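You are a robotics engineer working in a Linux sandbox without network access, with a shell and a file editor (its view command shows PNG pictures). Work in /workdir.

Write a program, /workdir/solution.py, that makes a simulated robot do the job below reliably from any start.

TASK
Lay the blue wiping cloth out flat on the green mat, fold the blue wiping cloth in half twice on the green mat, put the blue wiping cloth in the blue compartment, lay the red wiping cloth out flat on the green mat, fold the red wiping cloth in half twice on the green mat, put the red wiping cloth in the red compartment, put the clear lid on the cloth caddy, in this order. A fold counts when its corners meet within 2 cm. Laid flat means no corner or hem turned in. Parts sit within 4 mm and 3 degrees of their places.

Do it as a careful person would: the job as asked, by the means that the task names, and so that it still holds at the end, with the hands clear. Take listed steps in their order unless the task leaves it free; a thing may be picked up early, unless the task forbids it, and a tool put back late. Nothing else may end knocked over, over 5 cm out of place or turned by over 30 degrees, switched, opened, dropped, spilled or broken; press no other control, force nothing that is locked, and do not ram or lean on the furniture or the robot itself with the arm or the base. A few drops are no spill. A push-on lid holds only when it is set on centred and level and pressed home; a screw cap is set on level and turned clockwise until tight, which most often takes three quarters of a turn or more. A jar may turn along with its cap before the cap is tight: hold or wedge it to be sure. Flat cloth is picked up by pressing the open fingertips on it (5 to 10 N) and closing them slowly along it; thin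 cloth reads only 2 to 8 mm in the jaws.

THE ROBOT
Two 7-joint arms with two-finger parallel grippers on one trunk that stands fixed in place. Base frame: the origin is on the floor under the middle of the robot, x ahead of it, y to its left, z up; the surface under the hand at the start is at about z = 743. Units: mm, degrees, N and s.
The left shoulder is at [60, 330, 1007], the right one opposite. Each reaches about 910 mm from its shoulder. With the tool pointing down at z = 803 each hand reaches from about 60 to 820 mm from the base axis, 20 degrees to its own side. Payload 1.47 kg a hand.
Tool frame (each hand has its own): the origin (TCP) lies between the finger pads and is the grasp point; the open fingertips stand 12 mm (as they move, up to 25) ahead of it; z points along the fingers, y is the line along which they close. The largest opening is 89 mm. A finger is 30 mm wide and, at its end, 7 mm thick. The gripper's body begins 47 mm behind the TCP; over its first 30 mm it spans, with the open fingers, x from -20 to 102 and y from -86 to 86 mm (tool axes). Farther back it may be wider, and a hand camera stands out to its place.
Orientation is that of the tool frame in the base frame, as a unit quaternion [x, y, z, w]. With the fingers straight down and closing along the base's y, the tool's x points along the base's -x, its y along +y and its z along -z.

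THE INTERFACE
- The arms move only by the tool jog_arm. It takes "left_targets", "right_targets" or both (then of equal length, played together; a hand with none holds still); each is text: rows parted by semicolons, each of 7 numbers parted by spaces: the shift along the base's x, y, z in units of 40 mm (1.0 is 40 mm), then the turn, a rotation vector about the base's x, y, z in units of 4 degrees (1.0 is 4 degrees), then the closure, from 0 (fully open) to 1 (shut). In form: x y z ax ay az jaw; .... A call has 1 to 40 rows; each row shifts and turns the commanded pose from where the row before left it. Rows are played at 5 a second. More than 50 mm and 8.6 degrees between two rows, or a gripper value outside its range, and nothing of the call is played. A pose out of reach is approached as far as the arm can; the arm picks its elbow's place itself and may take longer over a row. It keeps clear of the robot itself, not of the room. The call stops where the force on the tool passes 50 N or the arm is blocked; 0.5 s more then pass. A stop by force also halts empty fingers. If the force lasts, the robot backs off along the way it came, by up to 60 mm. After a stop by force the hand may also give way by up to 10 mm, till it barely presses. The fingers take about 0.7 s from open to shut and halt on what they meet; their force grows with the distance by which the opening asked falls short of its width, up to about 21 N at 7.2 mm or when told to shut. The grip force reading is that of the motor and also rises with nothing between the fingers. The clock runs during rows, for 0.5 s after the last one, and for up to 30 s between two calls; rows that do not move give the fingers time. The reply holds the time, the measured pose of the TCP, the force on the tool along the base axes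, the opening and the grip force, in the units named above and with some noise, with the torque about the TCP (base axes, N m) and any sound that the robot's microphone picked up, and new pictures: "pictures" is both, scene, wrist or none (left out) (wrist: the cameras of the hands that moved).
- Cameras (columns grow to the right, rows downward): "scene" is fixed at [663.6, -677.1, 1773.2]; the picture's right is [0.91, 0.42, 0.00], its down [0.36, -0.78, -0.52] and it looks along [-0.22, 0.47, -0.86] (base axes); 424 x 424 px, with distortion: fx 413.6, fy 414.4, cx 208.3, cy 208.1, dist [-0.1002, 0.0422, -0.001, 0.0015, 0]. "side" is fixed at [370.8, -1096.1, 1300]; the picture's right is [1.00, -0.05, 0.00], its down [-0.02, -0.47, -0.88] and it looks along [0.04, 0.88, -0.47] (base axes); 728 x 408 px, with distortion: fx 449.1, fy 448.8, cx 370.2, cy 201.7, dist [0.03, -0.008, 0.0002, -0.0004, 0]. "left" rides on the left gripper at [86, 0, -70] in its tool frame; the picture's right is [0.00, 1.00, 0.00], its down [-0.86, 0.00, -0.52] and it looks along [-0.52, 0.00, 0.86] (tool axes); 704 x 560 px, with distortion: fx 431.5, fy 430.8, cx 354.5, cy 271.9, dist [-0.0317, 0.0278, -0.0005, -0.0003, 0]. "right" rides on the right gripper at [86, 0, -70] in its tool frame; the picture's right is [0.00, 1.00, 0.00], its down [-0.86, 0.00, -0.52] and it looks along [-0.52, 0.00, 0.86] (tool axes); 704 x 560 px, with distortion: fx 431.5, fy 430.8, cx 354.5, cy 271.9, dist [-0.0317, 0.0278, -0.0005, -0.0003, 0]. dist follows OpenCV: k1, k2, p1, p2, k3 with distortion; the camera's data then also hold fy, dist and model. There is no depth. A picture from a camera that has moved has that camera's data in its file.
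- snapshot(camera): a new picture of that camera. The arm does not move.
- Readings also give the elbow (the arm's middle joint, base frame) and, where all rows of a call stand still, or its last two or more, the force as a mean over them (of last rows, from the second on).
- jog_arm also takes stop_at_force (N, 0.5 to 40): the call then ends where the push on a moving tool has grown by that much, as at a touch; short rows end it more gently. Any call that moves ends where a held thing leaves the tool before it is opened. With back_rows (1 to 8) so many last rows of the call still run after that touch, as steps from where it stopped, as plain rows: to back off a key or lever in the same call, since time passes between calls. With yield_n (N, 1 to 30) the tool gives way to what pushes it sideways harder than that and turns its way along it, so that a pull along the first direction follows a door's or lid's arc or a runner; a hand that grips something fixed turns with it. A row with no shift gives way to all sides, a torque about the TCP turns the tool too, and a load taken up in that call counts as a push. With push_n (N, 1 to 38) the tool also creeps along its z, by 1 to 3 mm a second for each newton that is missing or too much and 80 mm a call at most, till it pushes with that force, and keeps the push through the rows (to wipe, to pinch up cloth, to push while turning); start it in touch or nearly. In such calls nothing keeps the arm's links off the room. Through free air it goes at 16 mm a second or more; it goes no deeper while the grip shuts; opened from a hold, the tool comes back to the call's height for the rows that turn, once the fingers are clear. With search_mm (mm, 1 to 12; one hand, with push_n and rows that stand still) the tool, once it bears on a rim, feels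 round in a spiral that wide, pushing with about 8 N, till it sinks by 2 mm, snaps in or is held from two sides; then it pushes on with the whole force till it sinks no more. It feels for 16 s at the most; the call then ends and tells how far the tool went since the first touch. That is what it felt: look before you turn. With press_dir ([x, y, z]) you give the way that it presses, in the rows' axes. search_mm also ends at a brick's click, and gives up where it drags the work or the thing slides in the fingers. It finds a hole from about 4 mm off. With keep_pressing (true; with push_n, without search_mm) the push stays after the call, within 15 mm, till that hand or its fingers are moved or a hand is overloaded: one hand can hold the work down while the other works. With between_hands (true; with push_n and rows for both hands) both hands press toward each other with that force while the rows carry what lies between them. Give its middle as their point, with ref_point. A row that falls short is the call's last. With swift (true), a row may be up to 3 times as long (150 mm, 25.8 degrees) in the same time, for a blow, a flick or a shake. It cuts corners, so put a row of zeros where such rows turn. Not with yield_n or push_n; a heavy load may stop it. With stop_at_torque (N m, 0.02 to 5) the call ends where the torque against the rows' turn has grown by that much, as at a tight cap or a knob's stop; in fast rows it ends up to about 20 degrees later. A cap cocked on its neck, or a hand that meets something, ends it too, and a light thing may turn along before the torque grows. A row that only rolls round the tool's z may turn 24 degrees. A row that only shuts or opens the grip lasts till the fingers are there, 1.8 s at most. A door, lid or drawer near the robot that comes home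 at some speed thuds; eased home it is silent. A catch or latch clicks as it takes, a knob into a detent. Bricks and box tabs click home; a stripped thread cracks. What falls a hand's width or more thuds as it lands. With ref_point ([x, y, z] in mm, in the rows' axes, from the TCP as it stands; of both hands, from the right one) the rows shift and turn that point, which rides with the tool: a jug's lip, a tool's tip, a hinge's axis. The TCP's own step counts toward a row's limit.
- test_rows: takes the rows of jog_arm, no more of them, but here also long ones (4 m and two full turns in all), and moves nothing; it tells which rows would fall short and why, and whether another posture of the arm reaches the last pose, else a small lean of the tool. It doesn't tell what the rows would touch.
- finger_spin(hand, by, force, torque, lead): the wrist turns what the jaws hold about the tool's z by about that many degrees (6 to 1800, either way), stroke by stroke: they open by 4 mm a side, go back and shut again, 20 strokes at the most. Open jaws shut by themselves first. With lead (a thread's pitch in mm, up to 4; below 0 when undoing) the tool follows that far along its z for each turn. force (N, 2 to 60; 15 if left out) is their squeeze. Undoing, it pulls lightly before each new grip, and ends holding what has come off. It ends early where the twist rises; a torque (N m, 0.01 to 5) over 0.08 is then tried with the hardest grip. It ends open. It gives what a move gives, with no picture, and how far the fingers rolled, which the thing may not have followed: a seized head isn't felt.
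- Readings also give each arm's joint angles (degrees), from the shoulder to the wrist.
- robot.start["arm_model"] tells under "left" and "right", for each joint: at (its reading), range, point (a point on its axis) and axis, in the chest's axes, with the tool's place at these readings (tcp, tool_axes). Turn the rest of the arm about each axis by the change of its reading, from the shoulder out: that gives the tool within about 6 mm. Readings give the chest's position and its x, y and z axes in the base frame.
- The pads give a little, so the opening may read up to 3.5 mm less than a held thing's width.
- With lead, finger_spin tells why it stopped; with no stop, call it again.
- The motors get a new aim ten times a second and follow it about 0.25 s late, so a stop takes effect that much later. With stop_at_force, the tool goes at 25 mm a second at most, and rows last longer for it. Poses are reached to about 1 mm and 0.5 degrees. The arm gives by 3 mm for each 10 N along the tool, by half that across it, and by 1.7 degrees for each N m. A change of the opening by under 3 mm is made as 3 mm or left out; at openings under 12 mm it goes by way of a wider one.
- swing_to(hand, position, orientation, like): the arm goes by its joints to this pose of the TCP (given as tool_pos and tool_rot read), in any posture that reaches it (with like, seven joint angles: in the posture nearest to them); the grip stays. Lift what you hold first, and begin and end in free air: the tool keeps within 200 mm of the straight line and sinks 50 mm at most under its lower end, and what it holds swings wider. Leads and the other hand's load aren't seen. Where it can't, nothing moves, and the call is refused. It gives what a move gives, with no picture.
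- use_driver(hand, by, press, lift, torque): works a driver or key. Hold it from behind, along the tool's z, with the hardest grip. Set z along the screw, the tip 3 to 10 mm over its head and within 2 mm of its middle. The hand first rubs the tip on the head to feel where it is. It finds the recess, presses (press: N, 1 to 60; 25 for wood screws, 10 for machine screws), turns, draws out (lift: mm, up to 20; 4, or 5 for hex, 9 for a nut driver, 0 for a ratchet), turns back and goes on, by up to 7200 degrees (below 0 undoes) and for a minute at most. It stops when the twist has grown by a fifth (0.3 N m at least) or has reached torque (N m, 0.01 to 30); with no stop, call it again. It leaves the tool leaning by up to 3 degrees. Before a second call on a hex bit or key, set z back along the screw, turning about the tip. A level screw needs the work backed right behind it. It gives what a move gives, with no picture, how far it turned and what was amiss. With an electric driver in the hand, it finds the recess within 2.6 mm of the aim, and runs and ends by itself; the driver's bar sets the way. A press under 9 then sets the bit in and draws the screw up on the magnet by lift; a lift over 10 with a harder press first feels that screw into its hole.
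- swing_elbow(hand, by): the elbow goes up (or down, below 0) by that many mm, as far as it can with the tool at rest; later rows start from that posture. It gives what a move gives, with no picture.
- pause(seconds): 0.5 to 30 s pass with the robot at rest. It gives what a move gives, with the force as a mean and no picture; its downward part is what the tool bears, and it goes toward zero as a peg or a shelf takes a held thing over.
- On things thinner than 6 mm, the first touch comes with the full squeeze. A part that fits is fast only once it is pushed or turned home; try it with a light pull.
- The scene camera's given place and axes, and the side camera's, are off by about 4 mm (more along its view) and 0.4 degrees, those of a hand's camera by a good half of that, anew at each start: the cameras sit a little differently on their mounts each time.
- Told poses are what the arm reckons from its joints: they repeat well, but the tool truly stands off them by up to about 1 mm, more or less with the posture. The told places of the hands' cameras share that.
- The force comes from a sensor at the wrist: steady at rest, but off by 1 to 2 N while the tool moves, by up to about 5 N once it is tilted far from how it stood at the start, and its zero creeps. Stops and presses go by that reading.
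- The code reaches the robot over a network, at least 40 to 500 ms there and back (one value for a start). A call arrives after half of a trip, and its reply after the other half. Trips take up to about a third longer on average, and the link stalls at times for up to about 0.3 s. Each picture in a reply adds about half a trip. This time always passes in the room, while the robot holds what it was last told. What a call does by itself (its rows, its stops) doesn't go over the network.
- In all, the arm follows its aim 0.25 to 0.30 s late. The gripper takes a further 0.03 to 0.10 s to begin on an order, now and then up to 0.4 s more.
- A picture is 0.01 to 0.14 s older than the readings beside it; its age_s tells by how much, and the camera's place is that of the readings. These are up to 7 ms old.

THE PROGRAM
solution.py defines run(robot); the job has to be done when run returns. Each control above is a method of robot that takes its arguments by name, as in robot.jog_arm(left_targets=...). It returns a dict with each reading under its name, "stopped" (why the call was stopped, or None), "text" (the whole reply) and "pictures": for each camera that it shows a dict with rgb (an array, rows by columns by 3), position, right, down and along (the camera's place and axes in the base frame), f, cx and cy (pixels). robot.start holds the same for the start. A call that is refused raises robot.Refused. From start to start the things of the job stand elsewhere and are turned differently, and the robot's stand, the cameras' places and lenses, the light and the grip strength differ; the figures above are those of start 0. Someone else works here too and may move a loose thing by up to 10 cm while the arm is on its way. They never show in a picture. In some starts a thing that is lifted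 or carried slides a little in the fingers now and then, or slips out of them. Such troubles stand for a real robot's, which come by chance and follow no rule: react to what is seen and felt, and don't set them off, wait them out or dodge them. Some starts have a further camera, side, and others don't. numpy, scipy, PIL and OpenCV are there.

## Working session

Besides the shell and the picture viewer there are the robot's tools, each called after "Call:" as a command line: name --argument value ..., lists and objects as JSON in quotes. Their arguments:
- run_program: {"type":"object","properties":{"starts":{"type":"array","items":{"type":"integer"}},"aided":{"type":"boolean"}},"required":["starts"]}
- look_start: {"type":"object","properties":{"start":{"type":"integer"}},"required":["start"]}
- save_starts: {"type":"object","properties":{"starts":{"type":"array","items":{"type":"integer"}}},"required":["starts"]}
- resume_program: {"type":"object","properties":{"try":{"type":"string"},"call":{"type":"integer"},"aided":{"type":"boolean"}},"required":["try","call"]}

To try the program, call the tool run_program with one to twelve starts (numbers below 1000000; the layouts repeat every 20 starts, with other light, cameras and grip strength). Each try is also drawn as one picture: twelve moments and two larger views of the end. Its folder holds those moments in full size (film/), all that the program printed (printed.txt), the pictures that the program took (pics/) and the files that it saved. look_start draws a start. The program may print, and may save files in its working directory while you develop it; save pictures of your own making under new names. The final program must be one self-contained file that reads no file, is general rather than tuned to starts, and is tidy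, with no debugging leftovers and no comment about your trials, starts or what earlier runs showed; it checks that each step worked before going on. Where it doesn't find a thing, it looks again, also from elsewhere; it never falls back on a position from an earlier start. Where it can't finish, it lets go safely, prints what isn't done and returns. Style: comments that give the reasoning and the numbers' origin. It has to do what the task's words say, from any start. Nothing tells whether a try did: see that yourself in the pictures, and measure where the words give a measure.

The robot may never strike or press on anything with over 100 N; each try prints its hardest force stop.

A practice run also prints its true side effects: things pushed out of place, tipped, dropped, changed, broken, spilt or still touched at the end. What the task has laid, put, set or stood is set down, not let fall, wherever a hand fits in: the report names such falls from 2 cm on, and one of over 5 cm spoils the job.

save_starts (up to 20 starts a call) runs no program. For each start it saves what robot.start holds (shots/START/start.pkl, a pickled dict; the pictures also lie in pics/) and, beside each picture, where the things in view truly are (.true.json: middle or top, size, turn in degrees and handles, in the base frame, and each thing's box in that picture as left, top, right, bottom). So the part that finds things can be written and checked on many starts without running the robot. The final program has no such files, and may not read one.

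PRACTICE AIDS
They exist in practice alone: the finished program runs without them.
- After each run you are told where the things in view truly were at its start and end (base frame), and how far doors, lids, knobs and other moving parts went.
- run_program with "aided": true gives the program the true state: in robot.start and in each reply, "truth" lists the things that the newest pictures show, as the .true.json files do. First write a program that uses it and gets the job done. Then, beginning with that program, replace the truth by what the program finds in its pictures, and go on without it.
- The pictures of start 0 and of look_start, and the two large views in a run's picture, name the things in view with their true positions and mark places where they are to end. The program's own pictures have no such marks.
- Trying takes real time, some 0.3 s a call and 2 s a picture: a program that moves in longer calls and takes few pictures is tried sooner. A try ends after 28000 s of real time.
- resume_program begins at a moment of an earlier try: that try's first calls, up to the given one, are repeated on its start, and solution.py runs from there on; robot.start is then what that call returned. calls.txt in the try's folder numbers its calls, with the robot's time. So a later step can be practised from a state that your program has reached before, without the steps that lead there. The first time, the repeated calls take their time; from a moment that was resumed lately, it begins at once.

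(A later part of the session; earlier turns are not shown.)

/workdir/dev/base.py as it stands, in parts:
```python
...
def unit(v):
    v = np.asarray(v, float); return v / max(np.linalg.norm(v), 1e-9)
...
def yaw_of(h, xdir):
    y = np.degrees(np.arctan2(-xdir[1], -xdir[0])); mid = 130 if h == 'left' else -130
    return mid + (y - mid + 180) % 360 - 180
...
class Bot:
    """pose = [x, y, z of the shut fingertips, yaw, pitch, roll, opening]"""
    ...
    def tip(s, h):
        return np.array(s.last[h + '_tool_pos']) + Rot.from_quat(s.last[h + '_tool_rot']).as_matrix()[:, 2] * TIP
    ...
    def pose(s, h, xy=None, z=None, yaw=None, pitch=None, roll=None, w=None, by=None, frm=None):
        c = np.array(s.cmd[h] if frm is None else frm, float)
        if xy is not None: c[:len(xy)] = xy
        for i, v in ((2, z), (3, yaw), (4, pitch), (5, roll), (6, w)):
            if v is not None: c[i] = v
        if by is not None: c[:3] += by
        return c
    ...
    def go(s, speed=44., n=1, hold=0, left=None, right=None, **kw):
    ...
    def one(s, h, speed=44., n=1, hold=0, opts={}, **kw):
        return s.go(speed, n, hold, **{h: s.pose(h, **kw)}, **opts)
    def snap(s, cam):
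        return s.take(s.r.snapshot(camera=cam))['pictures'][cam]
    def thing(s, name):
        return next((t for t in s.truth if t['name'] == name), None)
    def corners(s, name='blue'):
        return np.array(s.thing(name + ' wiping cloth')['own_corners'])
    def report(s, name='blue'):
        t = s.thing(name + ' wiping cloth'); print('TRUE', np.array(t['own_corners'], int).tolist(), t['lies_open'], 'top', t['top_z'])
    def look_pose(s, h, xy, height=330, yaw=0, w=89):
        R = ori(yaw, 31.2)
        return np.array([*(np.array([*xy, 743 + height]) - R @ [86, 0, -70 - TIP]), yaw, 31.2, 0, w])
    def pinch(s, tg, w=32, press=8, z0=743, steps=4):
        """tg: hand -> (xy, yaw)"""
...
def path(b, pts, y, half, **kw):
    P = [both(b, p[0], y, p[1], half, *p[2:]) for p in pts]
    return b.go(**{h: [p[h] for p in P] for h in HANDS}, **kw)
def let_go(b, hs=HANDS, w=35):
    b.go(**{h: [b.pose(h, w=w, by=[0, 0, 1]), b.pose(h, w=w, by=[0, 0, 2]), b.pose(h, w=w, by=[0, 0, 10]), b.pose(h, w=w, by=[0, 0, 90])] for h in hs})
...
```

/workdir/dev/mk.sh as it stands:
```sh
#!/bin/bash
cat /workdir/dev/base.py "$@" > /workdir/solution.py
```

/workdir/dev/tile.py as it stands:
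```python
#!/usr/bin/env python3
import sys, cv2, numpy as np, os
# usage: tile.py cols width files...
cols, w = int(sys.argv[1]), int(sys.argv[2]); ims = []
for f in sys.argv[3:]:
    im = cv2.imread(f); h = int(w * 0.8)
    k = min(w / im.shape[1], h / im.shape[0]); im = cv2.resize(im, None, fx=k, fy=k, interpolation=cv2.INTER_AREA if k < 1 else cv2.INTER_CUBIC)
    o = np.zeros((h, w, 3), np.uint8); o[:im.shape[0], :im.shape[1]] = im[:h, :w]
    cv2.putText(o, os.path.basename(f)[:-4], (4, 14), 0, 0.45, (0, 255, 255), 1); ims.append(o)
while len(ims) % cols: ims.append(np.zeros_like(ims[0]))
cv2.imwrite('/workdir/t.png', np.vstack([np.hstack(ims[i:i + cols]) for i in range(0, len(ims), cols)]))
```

View /workdir/t.png

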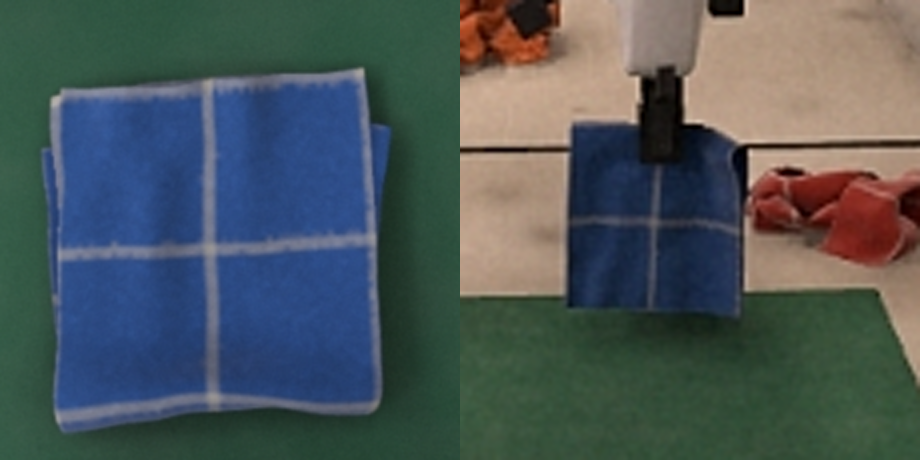

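```bash
cd /workdir/dev && cat > vis.py <<'EOF'

def project(cam, P):
    d = np.asarray(P, float) - cam['position']
    z = d @ cam['along']; zz = np.maximum(z, 1.)
    x, y = d @ cam['right'] / zz, d @ cam['down'] / zz
    k1, k2, p1, p2, k3 = cam.get('dist', np.zeros(5)); r = x * x + y * y
    g = 1 + r * (k1 + r * (k2 + r * k3))
    u = cam['cx'] + cam['f'] * (x * g + 2 * p1 * x * y + p2 * (r + 2 * x * x))
    v = cam['cy'] + cam.get('fy', cam['f']) * (y * g + p1 * (r + 2 * y * y) + 2 * p2 * x * y)
    bad = (z < 1) | (r > 1.5)
    return np.stack([np.where(bad, -9., u), np.where(bad, -9., v)], -1)

def ortho(cam, x0, y0, nx, ny, z=744., res=1.):
    X, Y = np.meshgrid(x0 + res * np.arange(nx), y0 + res * np.arange(ny), indexing='ij')
    uv = project(cam, np.stack([X, Y, np.full_like(X, z)], -1)).astype(np.float32)
    img = cv2.remap(cam['rgb'], uv[..., 0], uv[..., 1], cv2.INTER_LINEAR)
    h, w = cam['rgb'].shape[:2]
    ok = (uv[..., 0] >= 0) & (uv[..., 0] <= w - 1) & (uv[..., 1] >= 0) & (uv[..., 1] <= h - 1)
    return img, ok

def colour_mask(img, colour):
    r, g, b = (cv2.GaussianBlur(img, (0, 0), 0.8).astype(np.float32) + 4).transpose(2, 0, 1)
    if colour == 'blue': return (b > 1.45 * r) & (b > 1.15 * g)
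    if colour == 'red': return (r > 1.6 * g) & (r > 1.5 * b)
    return (g > 1.25 * r) & (g > 1.05 * b)

def blob(m, near, close=9):
    k = cv2.getStructuringElement(cv2.MORPH_ELLIPSE, (close, close))
    m = cv2.morphologyEx(cv2.morphologyEx(m.astype(np.uint8), cv2.MORPH_OPEN, np.ones((2, 2))), cv2.MORPH_CLOSE, k)
    cs = [c for c in cv2.findContours(m, cv2.RETR_EXTERNAL, cv2.CHAIN_APPROX_NONE)[0] if cv2.contourArea(c) > 1500]
    c = max(cs, key=lambda c: cv2.pointPolygonTest(c, (float(near[1]), float(near[0])), True))
    return c[:, 0, ::-1].astype(float)
EOF
cat > e8.py <<'EOF'
import pickle
def keep(b, h, tag, name):
    cam = b.snap(h); pickle.dump((cam, b.thing(name + ' wiping cloth'), b.thing('green mat')), open('k_%s.pkl' % tag, 'wb')); return cam
def outline(cam, name, near):
    x0, y0 = near[0] - 300, near[1] - 300
    img, ok = ortho(cam, x0, y0, 600, 600)
    m = colour_mask(img, name) & ok; m[:, :max(0, int(MY - 200 - y0))] = 0
    return blob(m, (300, 300)) + [x0, y0]

def run(robot):
    global MY
    b = Bot(robot); b.quiet = True
    mx, MY = b.thing('green mat')['top'][:2]; my = MY
    for name in ('blue', 'red'):
        c = np.array(b.thing(name + ' wiping cloth')['centre'][:2])
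        if name == 'red': b.one('left', z=1000)
        b.go(left=b.look_pose('left', c + [20, 0], 330, 0), right=b.pose('right', (400, my - 280), 1000, -90))
        C = outline(keep(b, 'left', name + '0', name), name, c)
        t = C[np.argmax(np.linalg.norm(C - c, axis=1) - 0.5 * np.maximum(0, C[:, 0] - 600))]; d = unit(c - t)
        y = yaw_of('left', d)
        if y > 220: y -= 180
        b.one('left', xy=t + 32 * d, z=850, yaw=y, pitch=0, w=45)
        b.one('left', z=770, speed=20); b.one('left', z=735, speed=5, opts=dict(stop_at_force=3))
        if not b.pinch({'left': (t + 32 * d, y)}, w=45, z0=740): continue
        b.one('left', z=950)
        b.go(left=b.pose('left', (mx - 40, my - 150), 1130, 90), hold=3); print(name, 'hang', b.corners(name).astype(int).tolist())
        b.go(left=b.pose('left', (mx - 40, my + 230), 770), speed=30)
        b.go(right=b.look_pose('right', (mx - 40, my - 10), 400, -90))
        keep(b, 'right', name + '1', name)
        K = b.corners(name); i = np.argmin(K[:, 1]); tip = K[i, :2]; d = unit(b.tip('left')[:2] - tip)
        L = np.linalg.norm(b.tip('left')[:2] - tip); print('length', L, 'corner', i)
        b.one('right', xy=tip, z=850, yaw=-90, pitch=0)
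        if not b.pinch({'right': (tip + 38 * d, yaw_of('right', d))}, w=36): continue
        half = (L - 38) / 2 - 25
        path(b, [(mx, 900), (mx + 170, 1020)], my + 20, half)
        b.go(speed=2.5, left=b.pose('left', by=[0, 60, 0]), right=b.pose('right', by=[0, -60, 0]), stop_at_force=2.5)
        half = (b.tip('left')[1] - b.tip('right')[1]) / 2 - 4; print('taut', 2 * half + 8, b.corners(name).astype(int).tolist())
        path(b, [(mx + 170, 990), (mx + 50, 920), (mx - 90, 780), (mx - 110, 772), (mx - 100, 748)], my + 20, half, speed=28)
        let_go(b, w=40)
        b.go(left=b.pose('left', (350, my + 350), 950), right=b.look_pose('right', (mx - 20, my - 20), 430, -90))
        keep(b, 'right', name + '2', name)
        break
EOF
./mk.sh vis.py e8.py
```

```text
(no output)
```

Call:
run_program --starts '[1,2,3,5]' --aided true

```text
start 1: the program ran to its end; ended at 87 s after 49 calls; force stops 1, the hardest at 60 N; side effects: none; picture: runs/010_start1/film.png
truly, at the start (base frame, mm): blue wiping cloth middle [406.0, 331.0, 759.0], its own corners [[426.0, 430.0, 741.0], [394.0, 341.0, 741.0], [334.0, 267.0, 741.0], [490.0, 344.0, 743.0]], 27% lying open; green mat top [489.0, 45.0, 743.0], turned -90.0 degrees; blue compartment top [393.0, -260.0, 744.0], turned -90.0 degrees; red wiping cloth middle [675.0, 355.0, 761.0], its own corners [[596.0, 407.0, 753.0], [653.0, 348.0, 742.0], [639.0, 307.0, 741.0], [724.0, 436.0, 741.0]], 23% lying open; red compartment top [574.0, -260.0, 744.0], turned -90.0 degrees; clear lid middle [556.0, -461.0, 758.0], turned -90.0 degrees; cloth caddy middle [484.0, -260.0, 765.0], turned -90.0 degrees
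truly, at the end (base frame, mm): blue wiping cloth middle [452.0, 276.0, 757.0], its own corners [[409.0, 171.0, 745.0], [486.0, 175.0, 744.0], [424.0, 301.0, 741.0], [398.0, 341.0, 741.0]], 30% lying open; green mat top [489.0, 45.0, 743.0], turned -90.0 degrees; blue compartment top [393.0, -260.0, 744.0], turned -90.0 degrees; red wiping cloth middle [407.0, 73.0, 755.0], its own corners [[368.0, 217.0, 744.0], [428.0, 136.0, 744.0], [364.0, -100.0, 746.0], [439.0, 2.0, 744.0]], 36% lying open; red compartment top [574.0, -260.0, 744.0], turned -90.0 degrees; clear lid middle [556.0, -461.0, 758.0], turned -90.0 degrees; cloth caddy middle [484.0, -260.0, 765.0], turned -90.0 degrees
pinch ['left'] F [6.1] [8.3] z [741.6] w [2.8] [2.8] t 1.9
blue hang [[413, -71, 908], [480, -34, 881], [421, -39, 962], [415, -48, 1056]]
length 204.91694967363458 corner 0
pinch ['right'] F [1.7] [1.9] z [770.] w [0.0] [0.0] t 1.9
pinch ['left'] F [4.7] [6.6] z [745.2] w [9.2] [4.0] t 1.8
red hang [[475, 9, 1101], [429, 2, 1038], [458, -66, 859], [488, -76, 961]]
length 242.55092986379543 corner 2
pinch ['right'] F [4.4] [5.4] z [745.5] w [2.8] [2.8] t 1.8
taut 201.9327700425619 [[667, 212, 1017], [646, 139, 927], [660, -84, 1005], [642, 32, 957]]

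start 2: the program ran to its end; ended at 58 s after 28 calls; force stops 1, the hardest at 64 N; side effects: none; picture: runs/010_start2/film.png
truly, at the start (base frame, mm): blue wiping cloth middle [317.0, 279.0, 758.0], its own corners [[283.0, 380.0, 743.0], [291.0, 293.0, 741.0], [276.0, 185.0, 744.0], [418.0, 328.0, 742.0]], 30% lying open; green mat top [439.0, 45.0, 743.0], turned -90.0 degrees; blue compartment top [343.0, -260.0, 744.0], turned -90.0 degrees; red wiping cloth middle [605.0, 362.0, 760.0], its own corners [[525.0, 429.0, 749.0], [582.0, 366.0, 741.0], [586.0, 322.0, 747.0], [673.0, 443.0, 741.0]], 28% lying open; red compartment top [524.0, -260.0, 744.0], turned -90.0 degrees; clear lid middle [533.0, -492.0, 758.0], turned -95.0 degrees; cloth caddy middle [434.0, -260.0, 765.0], turned -90.0 degrees
truly, at the end (base frame, mm): blue wiping cloth middle [354.0, 104.0, 752.0], its own corners [[338.0, 14.0, 744.0], [330.0, 15.0, 773.0], [338.0, 83.0, 754.0], [484.0, 192.0, 744.0]], 42% lying open; green mat top [439.0, 45.0, 743.0], turned -90.0 degrees; blue compartment top [343.0, -260.0, 744.0], turned -90.0 degrees; red wiping cloth middle [605.0, 362.0, 760.0], its own corners [[525.0, 429.0, 749.0], [582.0, 366.0, 741.0], [586.0, 322.0, 747.0], [673.0, 443.0, 741.0]], 28% lying open; red compartment top [524.0, -260.0, 744.0], turned -90.0 degrees; clear lid middle [533.0, -492.0, 758.0], turned -95.0 degrees; cloth caddy middle [434.0, -260.0, 765.0], turned -90.0 degrees
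pinch ['left'] F [7.8] [7.7] z [744.9] w [2.7] [2.7] t 1.9
blue hang [[360, 13, 876], [383, -72, 963], [387, -115, 1086], [434, -48, 955]]
length 120.13562088269256 corner 1
pinch ['right'] F [5.0] [5.9] z [744.9] w [2.3] [2.3] t 1.8
taut 113.64539621926957 [[385, 79, 792], [412, 78, 873], [416, 132, 836], [471, 201, 747]]

start 3: the program ran to its end; ended at 50 s after 27 calls; force stops 1, the hardest at 70 N; side effects: none; picture: runs/010_start3/film.png
truly, at the start (base frame, mm): blue wiping cloth middle [280.0, 179.0, 758.0], its own corners [[286.0, 290.0, 741.0], [258.0, 182.0, 741.0], [214.0, 115.0, 741.0], [388.0, 184.0, 743.0]], 30% lying open; green mat top [439.0, -55.0, 743.0], turned -90.0 degrees; blue compartment top [343.0, -360.0, 744.0], turned -90.0 degrees; red wiping cloth middle [579.0, 225.0, 759.0], its own corners [[477.0, 246.0, 757.0], [551.0, 223.0, 741.0], [566.0, 167.0, 746.0], [604.0, 341.0, 741.0]], 32% lying open; red compartment top [524.0, -360.0, 744.0], turned -90.0 degrees; clear lid middle [418.0, -594.0, 758.0], turned -91.0 degrees; cloth caddy middle [434.0, -360.0, 765.0], turned -90.0 degrees
truly, at the end (base frame, mm): blue wiping cloth middle [387.0, -52.0, 753.0], its own corners [[510.0, -64.0, 744.0], [361.0, -201.0, 744.0], [454.0, 10.0, 744.0], [393.0, 28.0, 746.0]], 41% lying open; green mat top [439.0, -55.0, 743.0], turned -90.0 degrees; blue compartment top [343.0, -360.0, 744.0], turned -90.0 degrees; red wiping cloth middle [579.0, 225.0, 759.0], its own corners [[477.0, 246.0, 757.0], [551.0, 223.0, 741.0], [566.0, 167.0, 746.0], [604.0, 341.0, 741.0]], 32% lying open; red compartment top [524.0, -360.0, 744.0], turned -90.0 degrees; clear lid middle [418.0, -594.0, 758.0],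 turned -91.0 degrees; cloth caddy middle [434.0, -360.0, 765.0], turned -90.0 degrees
pinch ['left'] F [8.4] [12.1] z [744.6] w [3.6] [3.2] t 1.9
blue hang [[381, -189, 909], [399, -223, 861], [371, -142, 963], [387, -165, 1057]]
length 208.5265685786917 corner 1
pinch ['right'] F [5.5] [7.4] z [746.7] w [6.5] [2.4] t 2.0
taut 135.09743704715996 [[601, -66, 830], [621, -157, 964], [592, 1, 871], [603, 32, 962]]

start 5: the program ran to its end; ended at 55 s after 27 calls; force stops 0; side effects: none; picture: runs/010_start5/film.png
truly, at the start (base frame, mm): blue wiping cloth middle [346.0, 195.0, 759.0], its own corners [[327.0, 291.0, 742.0], [310.0, 200.0, 741.0], [291.0, 136.0, 754.0], [440.0, 225.0, 741.0]], 27% lying open; green mat top [439.0, -55.0, 743.0], turned -90.0 degrees; blue compartment top [343.0, -360.0, 744.0], turned -90.0 degrees; red wiping cloth middle [567.0, 252.0, 757.0], its own corners [[482.0, 272.0, 756.0], [549.0, 259.0, 741.0], [542.0, 180.0, 754.0], [548.0, 350.0, 741.0]], 28% lying open; red compartment top [524.0, -360.0, 744.0], turned -90.0 degrees; clear lid middle [407.0, -617.0, 758.0], turned -91.0 degrees; cloth caddy middle [434.0, -360.0, 765.0], turned -90.0 degrees
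truly, at the end (base frame, mm): blue wiping cloth middle [356.0, -41.0, 753.0], its own corners [[339.0, -182.0, 750.0], [369.0, -111.0, 744.0], [462.0, 20.0, 746.0], [390.0, 43.0, 744.0]], 35% lying open; green mat top [439.0, -55.0, 743.0], turned -90.0 degrees; blue compartment top [343.0, -360.0, 744.0], turned -90.0 degrees; red wiping cloth middle [567.0, 252.0, 757.0], its own corners [[482.0, 272.0, 756.0], [549.0, 259.0, 741.0], [542.0, 180.0, 754.0], [548.0, 350.0, 741.0]], 28% lying open; red compartment top [524.0, -360.0, 744.0], turned -90.0 degrees; clear lid middle [407.0, -617.0, 758.0], turned -91.0 degrees; cloth caddy middle [434.0, -360.0, 765.0], turned -90.0 degrees
pinch ['left'] F [6.6] [2.7] z [742.1] w [3.6] [3.6] t 2.1
blue hang [[358, -220, 895], [413, -172, 861], [412, -101, 971], [388, -170, 1036]]
length 253.2786140442576 corner 0
pinch ['right'] F [5.8] [6.6] z [747.5] w [4.4] [4.4] t 2.7
taut 205.36507657760848 [[615, -178, 1032], [606, -124, 981], [622, 61, 891], [612, 54, 951]]
```

```bash
cd /workdir/dev; cat > showk.py <<'EOF'
import sys, pickle, numpy as np, cv2
exec(open('/workdir/dev/vis.py').read())
cols = int(sys.argv[1]); sz = int(sys.argv[2]); ims = []
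for f in sys.argv[3:]:
    cam, t, mat = pickle.load(open(f, 'rb')); c = np.array(t['centre'][:2]); o = c - 220
    im = ortho(cam, o[0], o[1], 440, 440)[0][:, :, ::-1].copy()
    for i, k in enumerate(t['own_corners']):
        p = (int(k[1] - o[1]), int(k[0] - o[0])); cv2.circle(im, p, 7, (0, 255, 255), 1)
    cv2.putText(im, f.split('/')[-2] + ' ' + f.split('/')[-1][2:-4] + ' %.2f' % t['lies_open'], (4, 14), 0, 0.5, (0, 255, 255), 1)
    ims.append(cv2.resize(im, (sz, sz), interpolation=cv2.INTER_AREA))
while len(ims) % cols: ims.append(np.zeros_like(ims[0]))
cv2.imwrite('/workdir/t.png', np.vstack([np.hstack(ims[i:i + cols]) for i in range(0, len(ims), cols)]))
EOF
python3 showk.py 4 360 ../runs/01[0-3]*/k_*0.pkl ../runs/01[0-3]*/k_*1.pkl ../runs/01[0-3]*/k_*2.pkl
```

```text
(no output)
```

View /workdir/t.png

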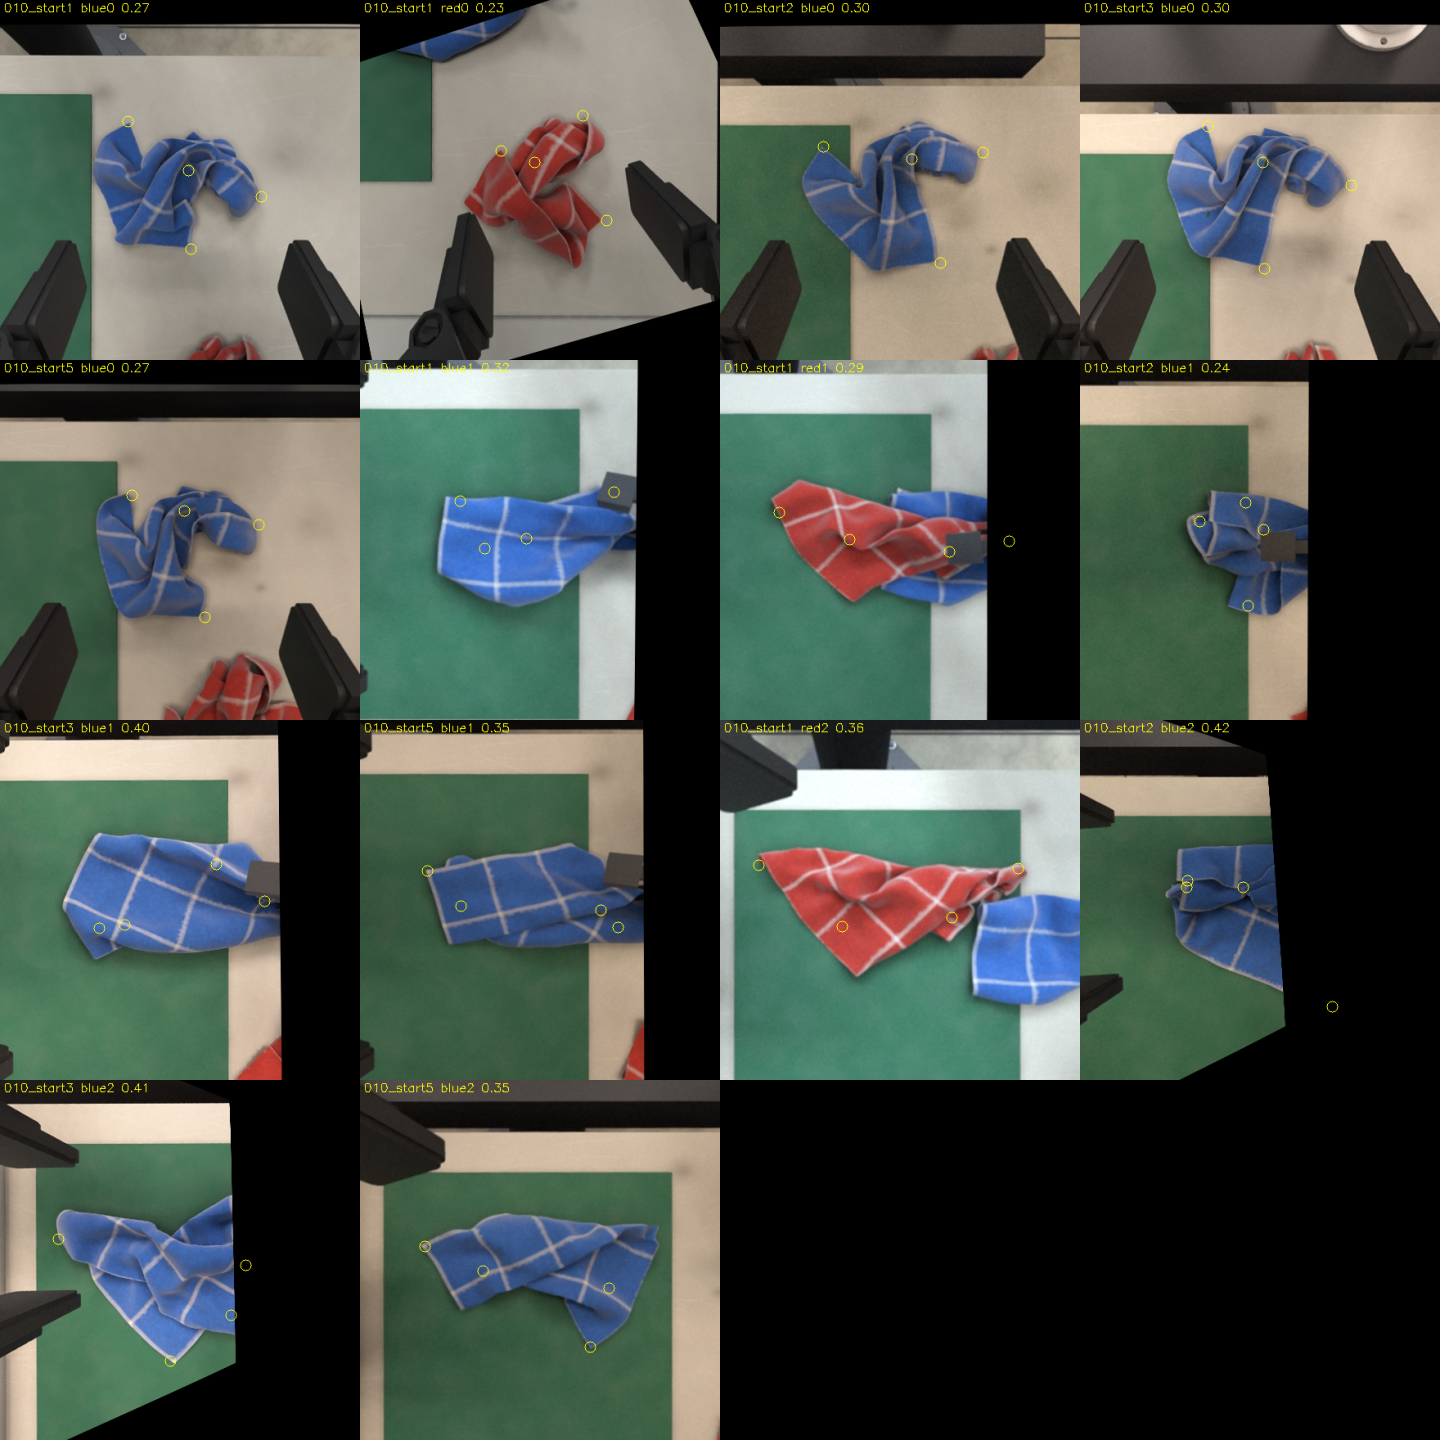

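```bash
cd /workdir
grep -n -i -E "stop|force" runs/010_start{1,2,3}/calls.txt | head; ls runs/010_start3 runs/010_start3/film; cat runs/010_start3/calls.txt | tr '\n' ';' | sed 's/ s jog_arm//g'; cd runs/010_start3/film; ../../../dev/tile.py 4 330 0[4-9]* 1*
```

```text
runs/010_start3:
calls.txt
film
film.png
k_blue0.pkl
k_blue1.pkl
k_blue2.pkl
pics
printed.txt
solution.py

runs/010_start3/film:
00_0s.png
01_6s.png
02_11s.png
03_11s.png
04_17s.png
05_23s.png
06_29s.png
07_34s.png
08_41s.png
09_41s.png
10_46s.png
11_50s.png
1 3.1;2 3.3 s snapshot;3 5.6;4 7.2;5 9.4;6 11.2;7 12.6;8 13.6;9 15.5;10 16.6;11 18.4;12 22.6;13 26.9;14 28.9;15 29.1 s snapshot;16 31.0;17 32.4;18 33.9;19 34.8;20 36.8;21 37.9;22 40.8;23 42.2;24 46.4;25 48.1;26 49.4;27 49.6 s snapshot;
```

View /workdir/t.png

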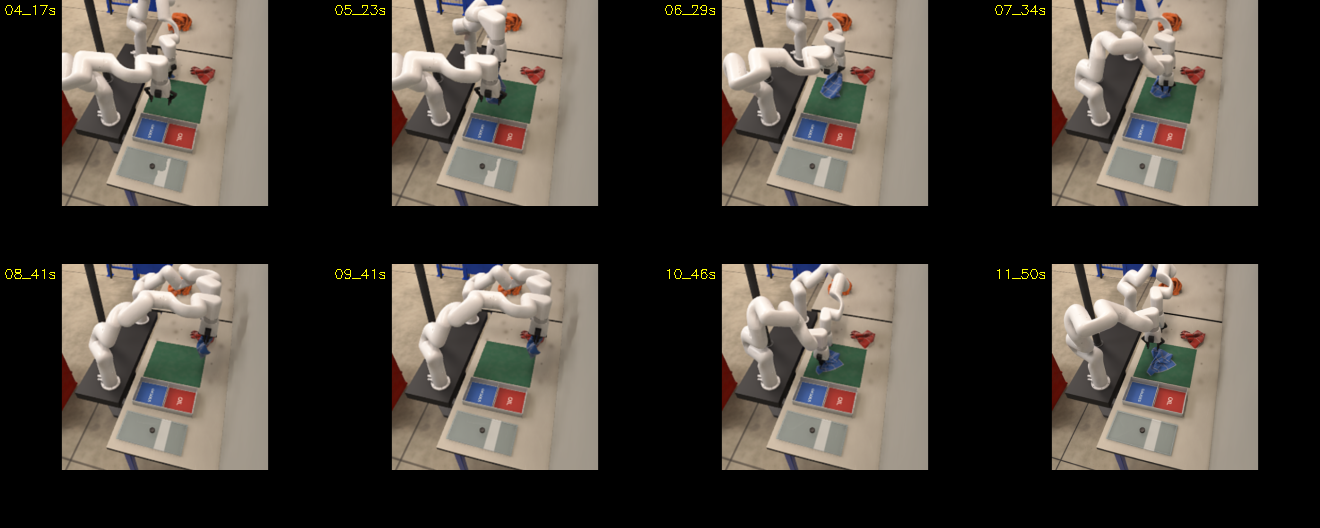

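```bash
cd /workdir
python3 - <<'EOF'
import pickle, json, numpy as np, cv2
from scipy.spatial.transform import Rotation as Rot
exec(open('/workdir/dev/vis.py').read())
for s in range(20):
    d=pickle.load(open(f'shots/{s}/start.pkl','rb')); T={t['name']:t for t in json.load(open(f'shots/{s}/pics/000_scene.true.json'))['things']}
    o=[]
    for h in ('left','right'):
        c=d['pictures'][h]; R=Rot.from_quat(d[h+'_tool_rot']).as_matrix()
        o.append('%s %s f%.0f'%(np.round(R.T@(c['position']-d[h+'_tool_pos'])).astype(int), np.round(R.T@c['along'],2), c['f']))
    if s<6: print(s,*o)
    out=[]
    for cn in ('left','right','scene'):
        c=d['pictures'][cn]
        for name,off in (('green mat',(60,90 if cn=='left' else -60)),('blue wiping cloth',(0,0)),('red wiping cloth',(0,0)),('blue compartment',(50,50)),('red compartment',(-55,50))):
            if cn=='right' and 'cloth' in name or cn=='left' and 'comp' in name or cn=='scene' and name!='green mat': continue
            p=T[name].get('top') or T[name]['centre']; im,ok=ortho(c,p[0]+off[0]-20,p[1]+off[1]-20,40,40,z=p[2]+(15 if 'cloth' in name else 0))
            out.append('%3d %3d %3d'%tuple(np.median(im[ok],0)) if ok.mean()>.6 else '     -     ')
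    print('%2d'%s,' | '.join(out))
EOF
which gcc cc g++; cd runs/002_start0/pics; python3 -c "
import cv2,numpy as np
a=cv2.imread('../../../shots/11/pics/000_side.png');b=cv2.imread('../../../shots/7/pics/000_side.png');c=cv2.imread('../../../shots/19/pics/000_side.png')
cv2.imwrite('/workdir/t.png',np.hstack([cv2.resize(i[:200,250:470],None,fx=2,fy=2) for i in (a,b,c)]))"
```

```text
0 [ 85   0 -70] [-0.52 -0.    0.86] f432 [ 86   1 -71] [-0.52 -0.    0.86] f432
 0  56  90  68 |  41  60  96 | 140  49  43 |  51  89  68 |  49  71 123 | 132  44  40 |  45  75  57
1 [ 85   0 -70] [-0.52 -0.    0.86] f432 [ 85   0 -70] [-0.52 -0.    0.86] f432
 1  58  97  76 |  50  78 100 | 154  54  47 |  66 127 105 |  60  98 179 | 160  63  61 |  56 101  81
2 [ 85  -1 -70] [-0.52  0.    0.86] f432 [ 85   0 -70] [-0.52  0.    0.86] f432
 2  53  82  58 |  46  57  78 | 127  52  44 |  50  81  56 |  52  74 119 | 114  33  26 |  48  82  59
3 [ 85   0 -70] [-0.52  0.    0.86] f432 [ 85   0 -70] [-0.52  0.    0.86] f432
 3  65 100  74 |      -      | 148  61  53 |  64 106  78 |  59  86 144 | 141  46  40 |  55  91  65
4 [ 87   0 -70] [-0.52 -0.    0.85] f432 [ 85  -1 -70] [-0.52  0.    0.86] f432
 4  52  83  61 |  47  59  88 | 120  54  48 |  65 113  84 |  70 108 184 | 174  58  50 |  66 110  79
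5 [ 86  -1 -70] [-0.52 -0.    0.86] f432 [ 86   0 -70] [-0.52 -0.    0.86] f432
 5  52  82  61 |      -      | 129  50  43 |      -      |      -      |      -      |  55  90  64
 6  59  98  74 |  48  67  95 | 138  54  48 |  63 109  80 |  64  95 156 | 168  55  46 |  56  93  65
 7  47  77  60 |  47  72 104 | 124  46  41 |  46  81  62 |  59  82 137 | 122  43  38 |  43  75  58
 8  43  73  57 |      -      | 126  45  41 |  46  82  64 |  58  81 137 | 120  40  36 |  45  88  72
 9  61 100  76 |  47  64  99 | 139  49  43 |  60 103  76 |  45  74 130 | 164  55  47 |  57  91  68
10  46  75  56 |      -      | 124  47  42 |  45  79  59 |  48  70 119 | 107  36  31 |  47  79  60
11  60  94  69 |  45  63  99 | 146  49  40 |  60 102  74 |      -      | 158  60  51 |  57  94  66
12  51  81  62 |  46  68 115 | 141  51  45 |  56  96  74 |  70 100 167 | 148  50  45 | 197 203 206
13  54  85  63 |  43  54  81 | 132  51  44 |  55  91  68 |  71  95 153 | 149  52  45 |  48  83  62
14  72 113  87 |  53  78 116 | 170  59  51 |  63 108  80 |  59  84 139 | 159  55  48 |  56  98  76
15  55  91  70 |      -      | 144  57  50 |  55  97  73 |  60  90 152 | 156  52  46 |  45  78  59
16  68 112  84 |  48  75 120 | 152  62  54 |  65 110  84 |  65  97 164 | 174  57  51 |  53  97  76
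17  54  87  64 |  44  60  83 | 141  49  41 |  56  97  73 |  62  92 152 | 158  52  45 |  53  87  63
18  64 100  75 |  51  66  98 | 142  51  46 |  61 103  74 |  46  71 119 | 151  50  42 |  47  80  59
19  58  90  65 |  38  52  77 | 148  49  40 |  55  90  64 |  55  80 133 | 152  46  37 |  41  73  53which: no gcc in (/usr/local/sbin:/usr/local/bin:/usr/sbin:/usr/bin:/sbin:/bin)
which: no cc in (/usr/local/sbin:/usr/local/bin:/usr/sbin:/usr/bin:/sbin:/bin)
which: no g++ in (/usr/local/sbin:/usr/local/bin:/usr/sbin:/usr/bin:/sbin:/bin)
```

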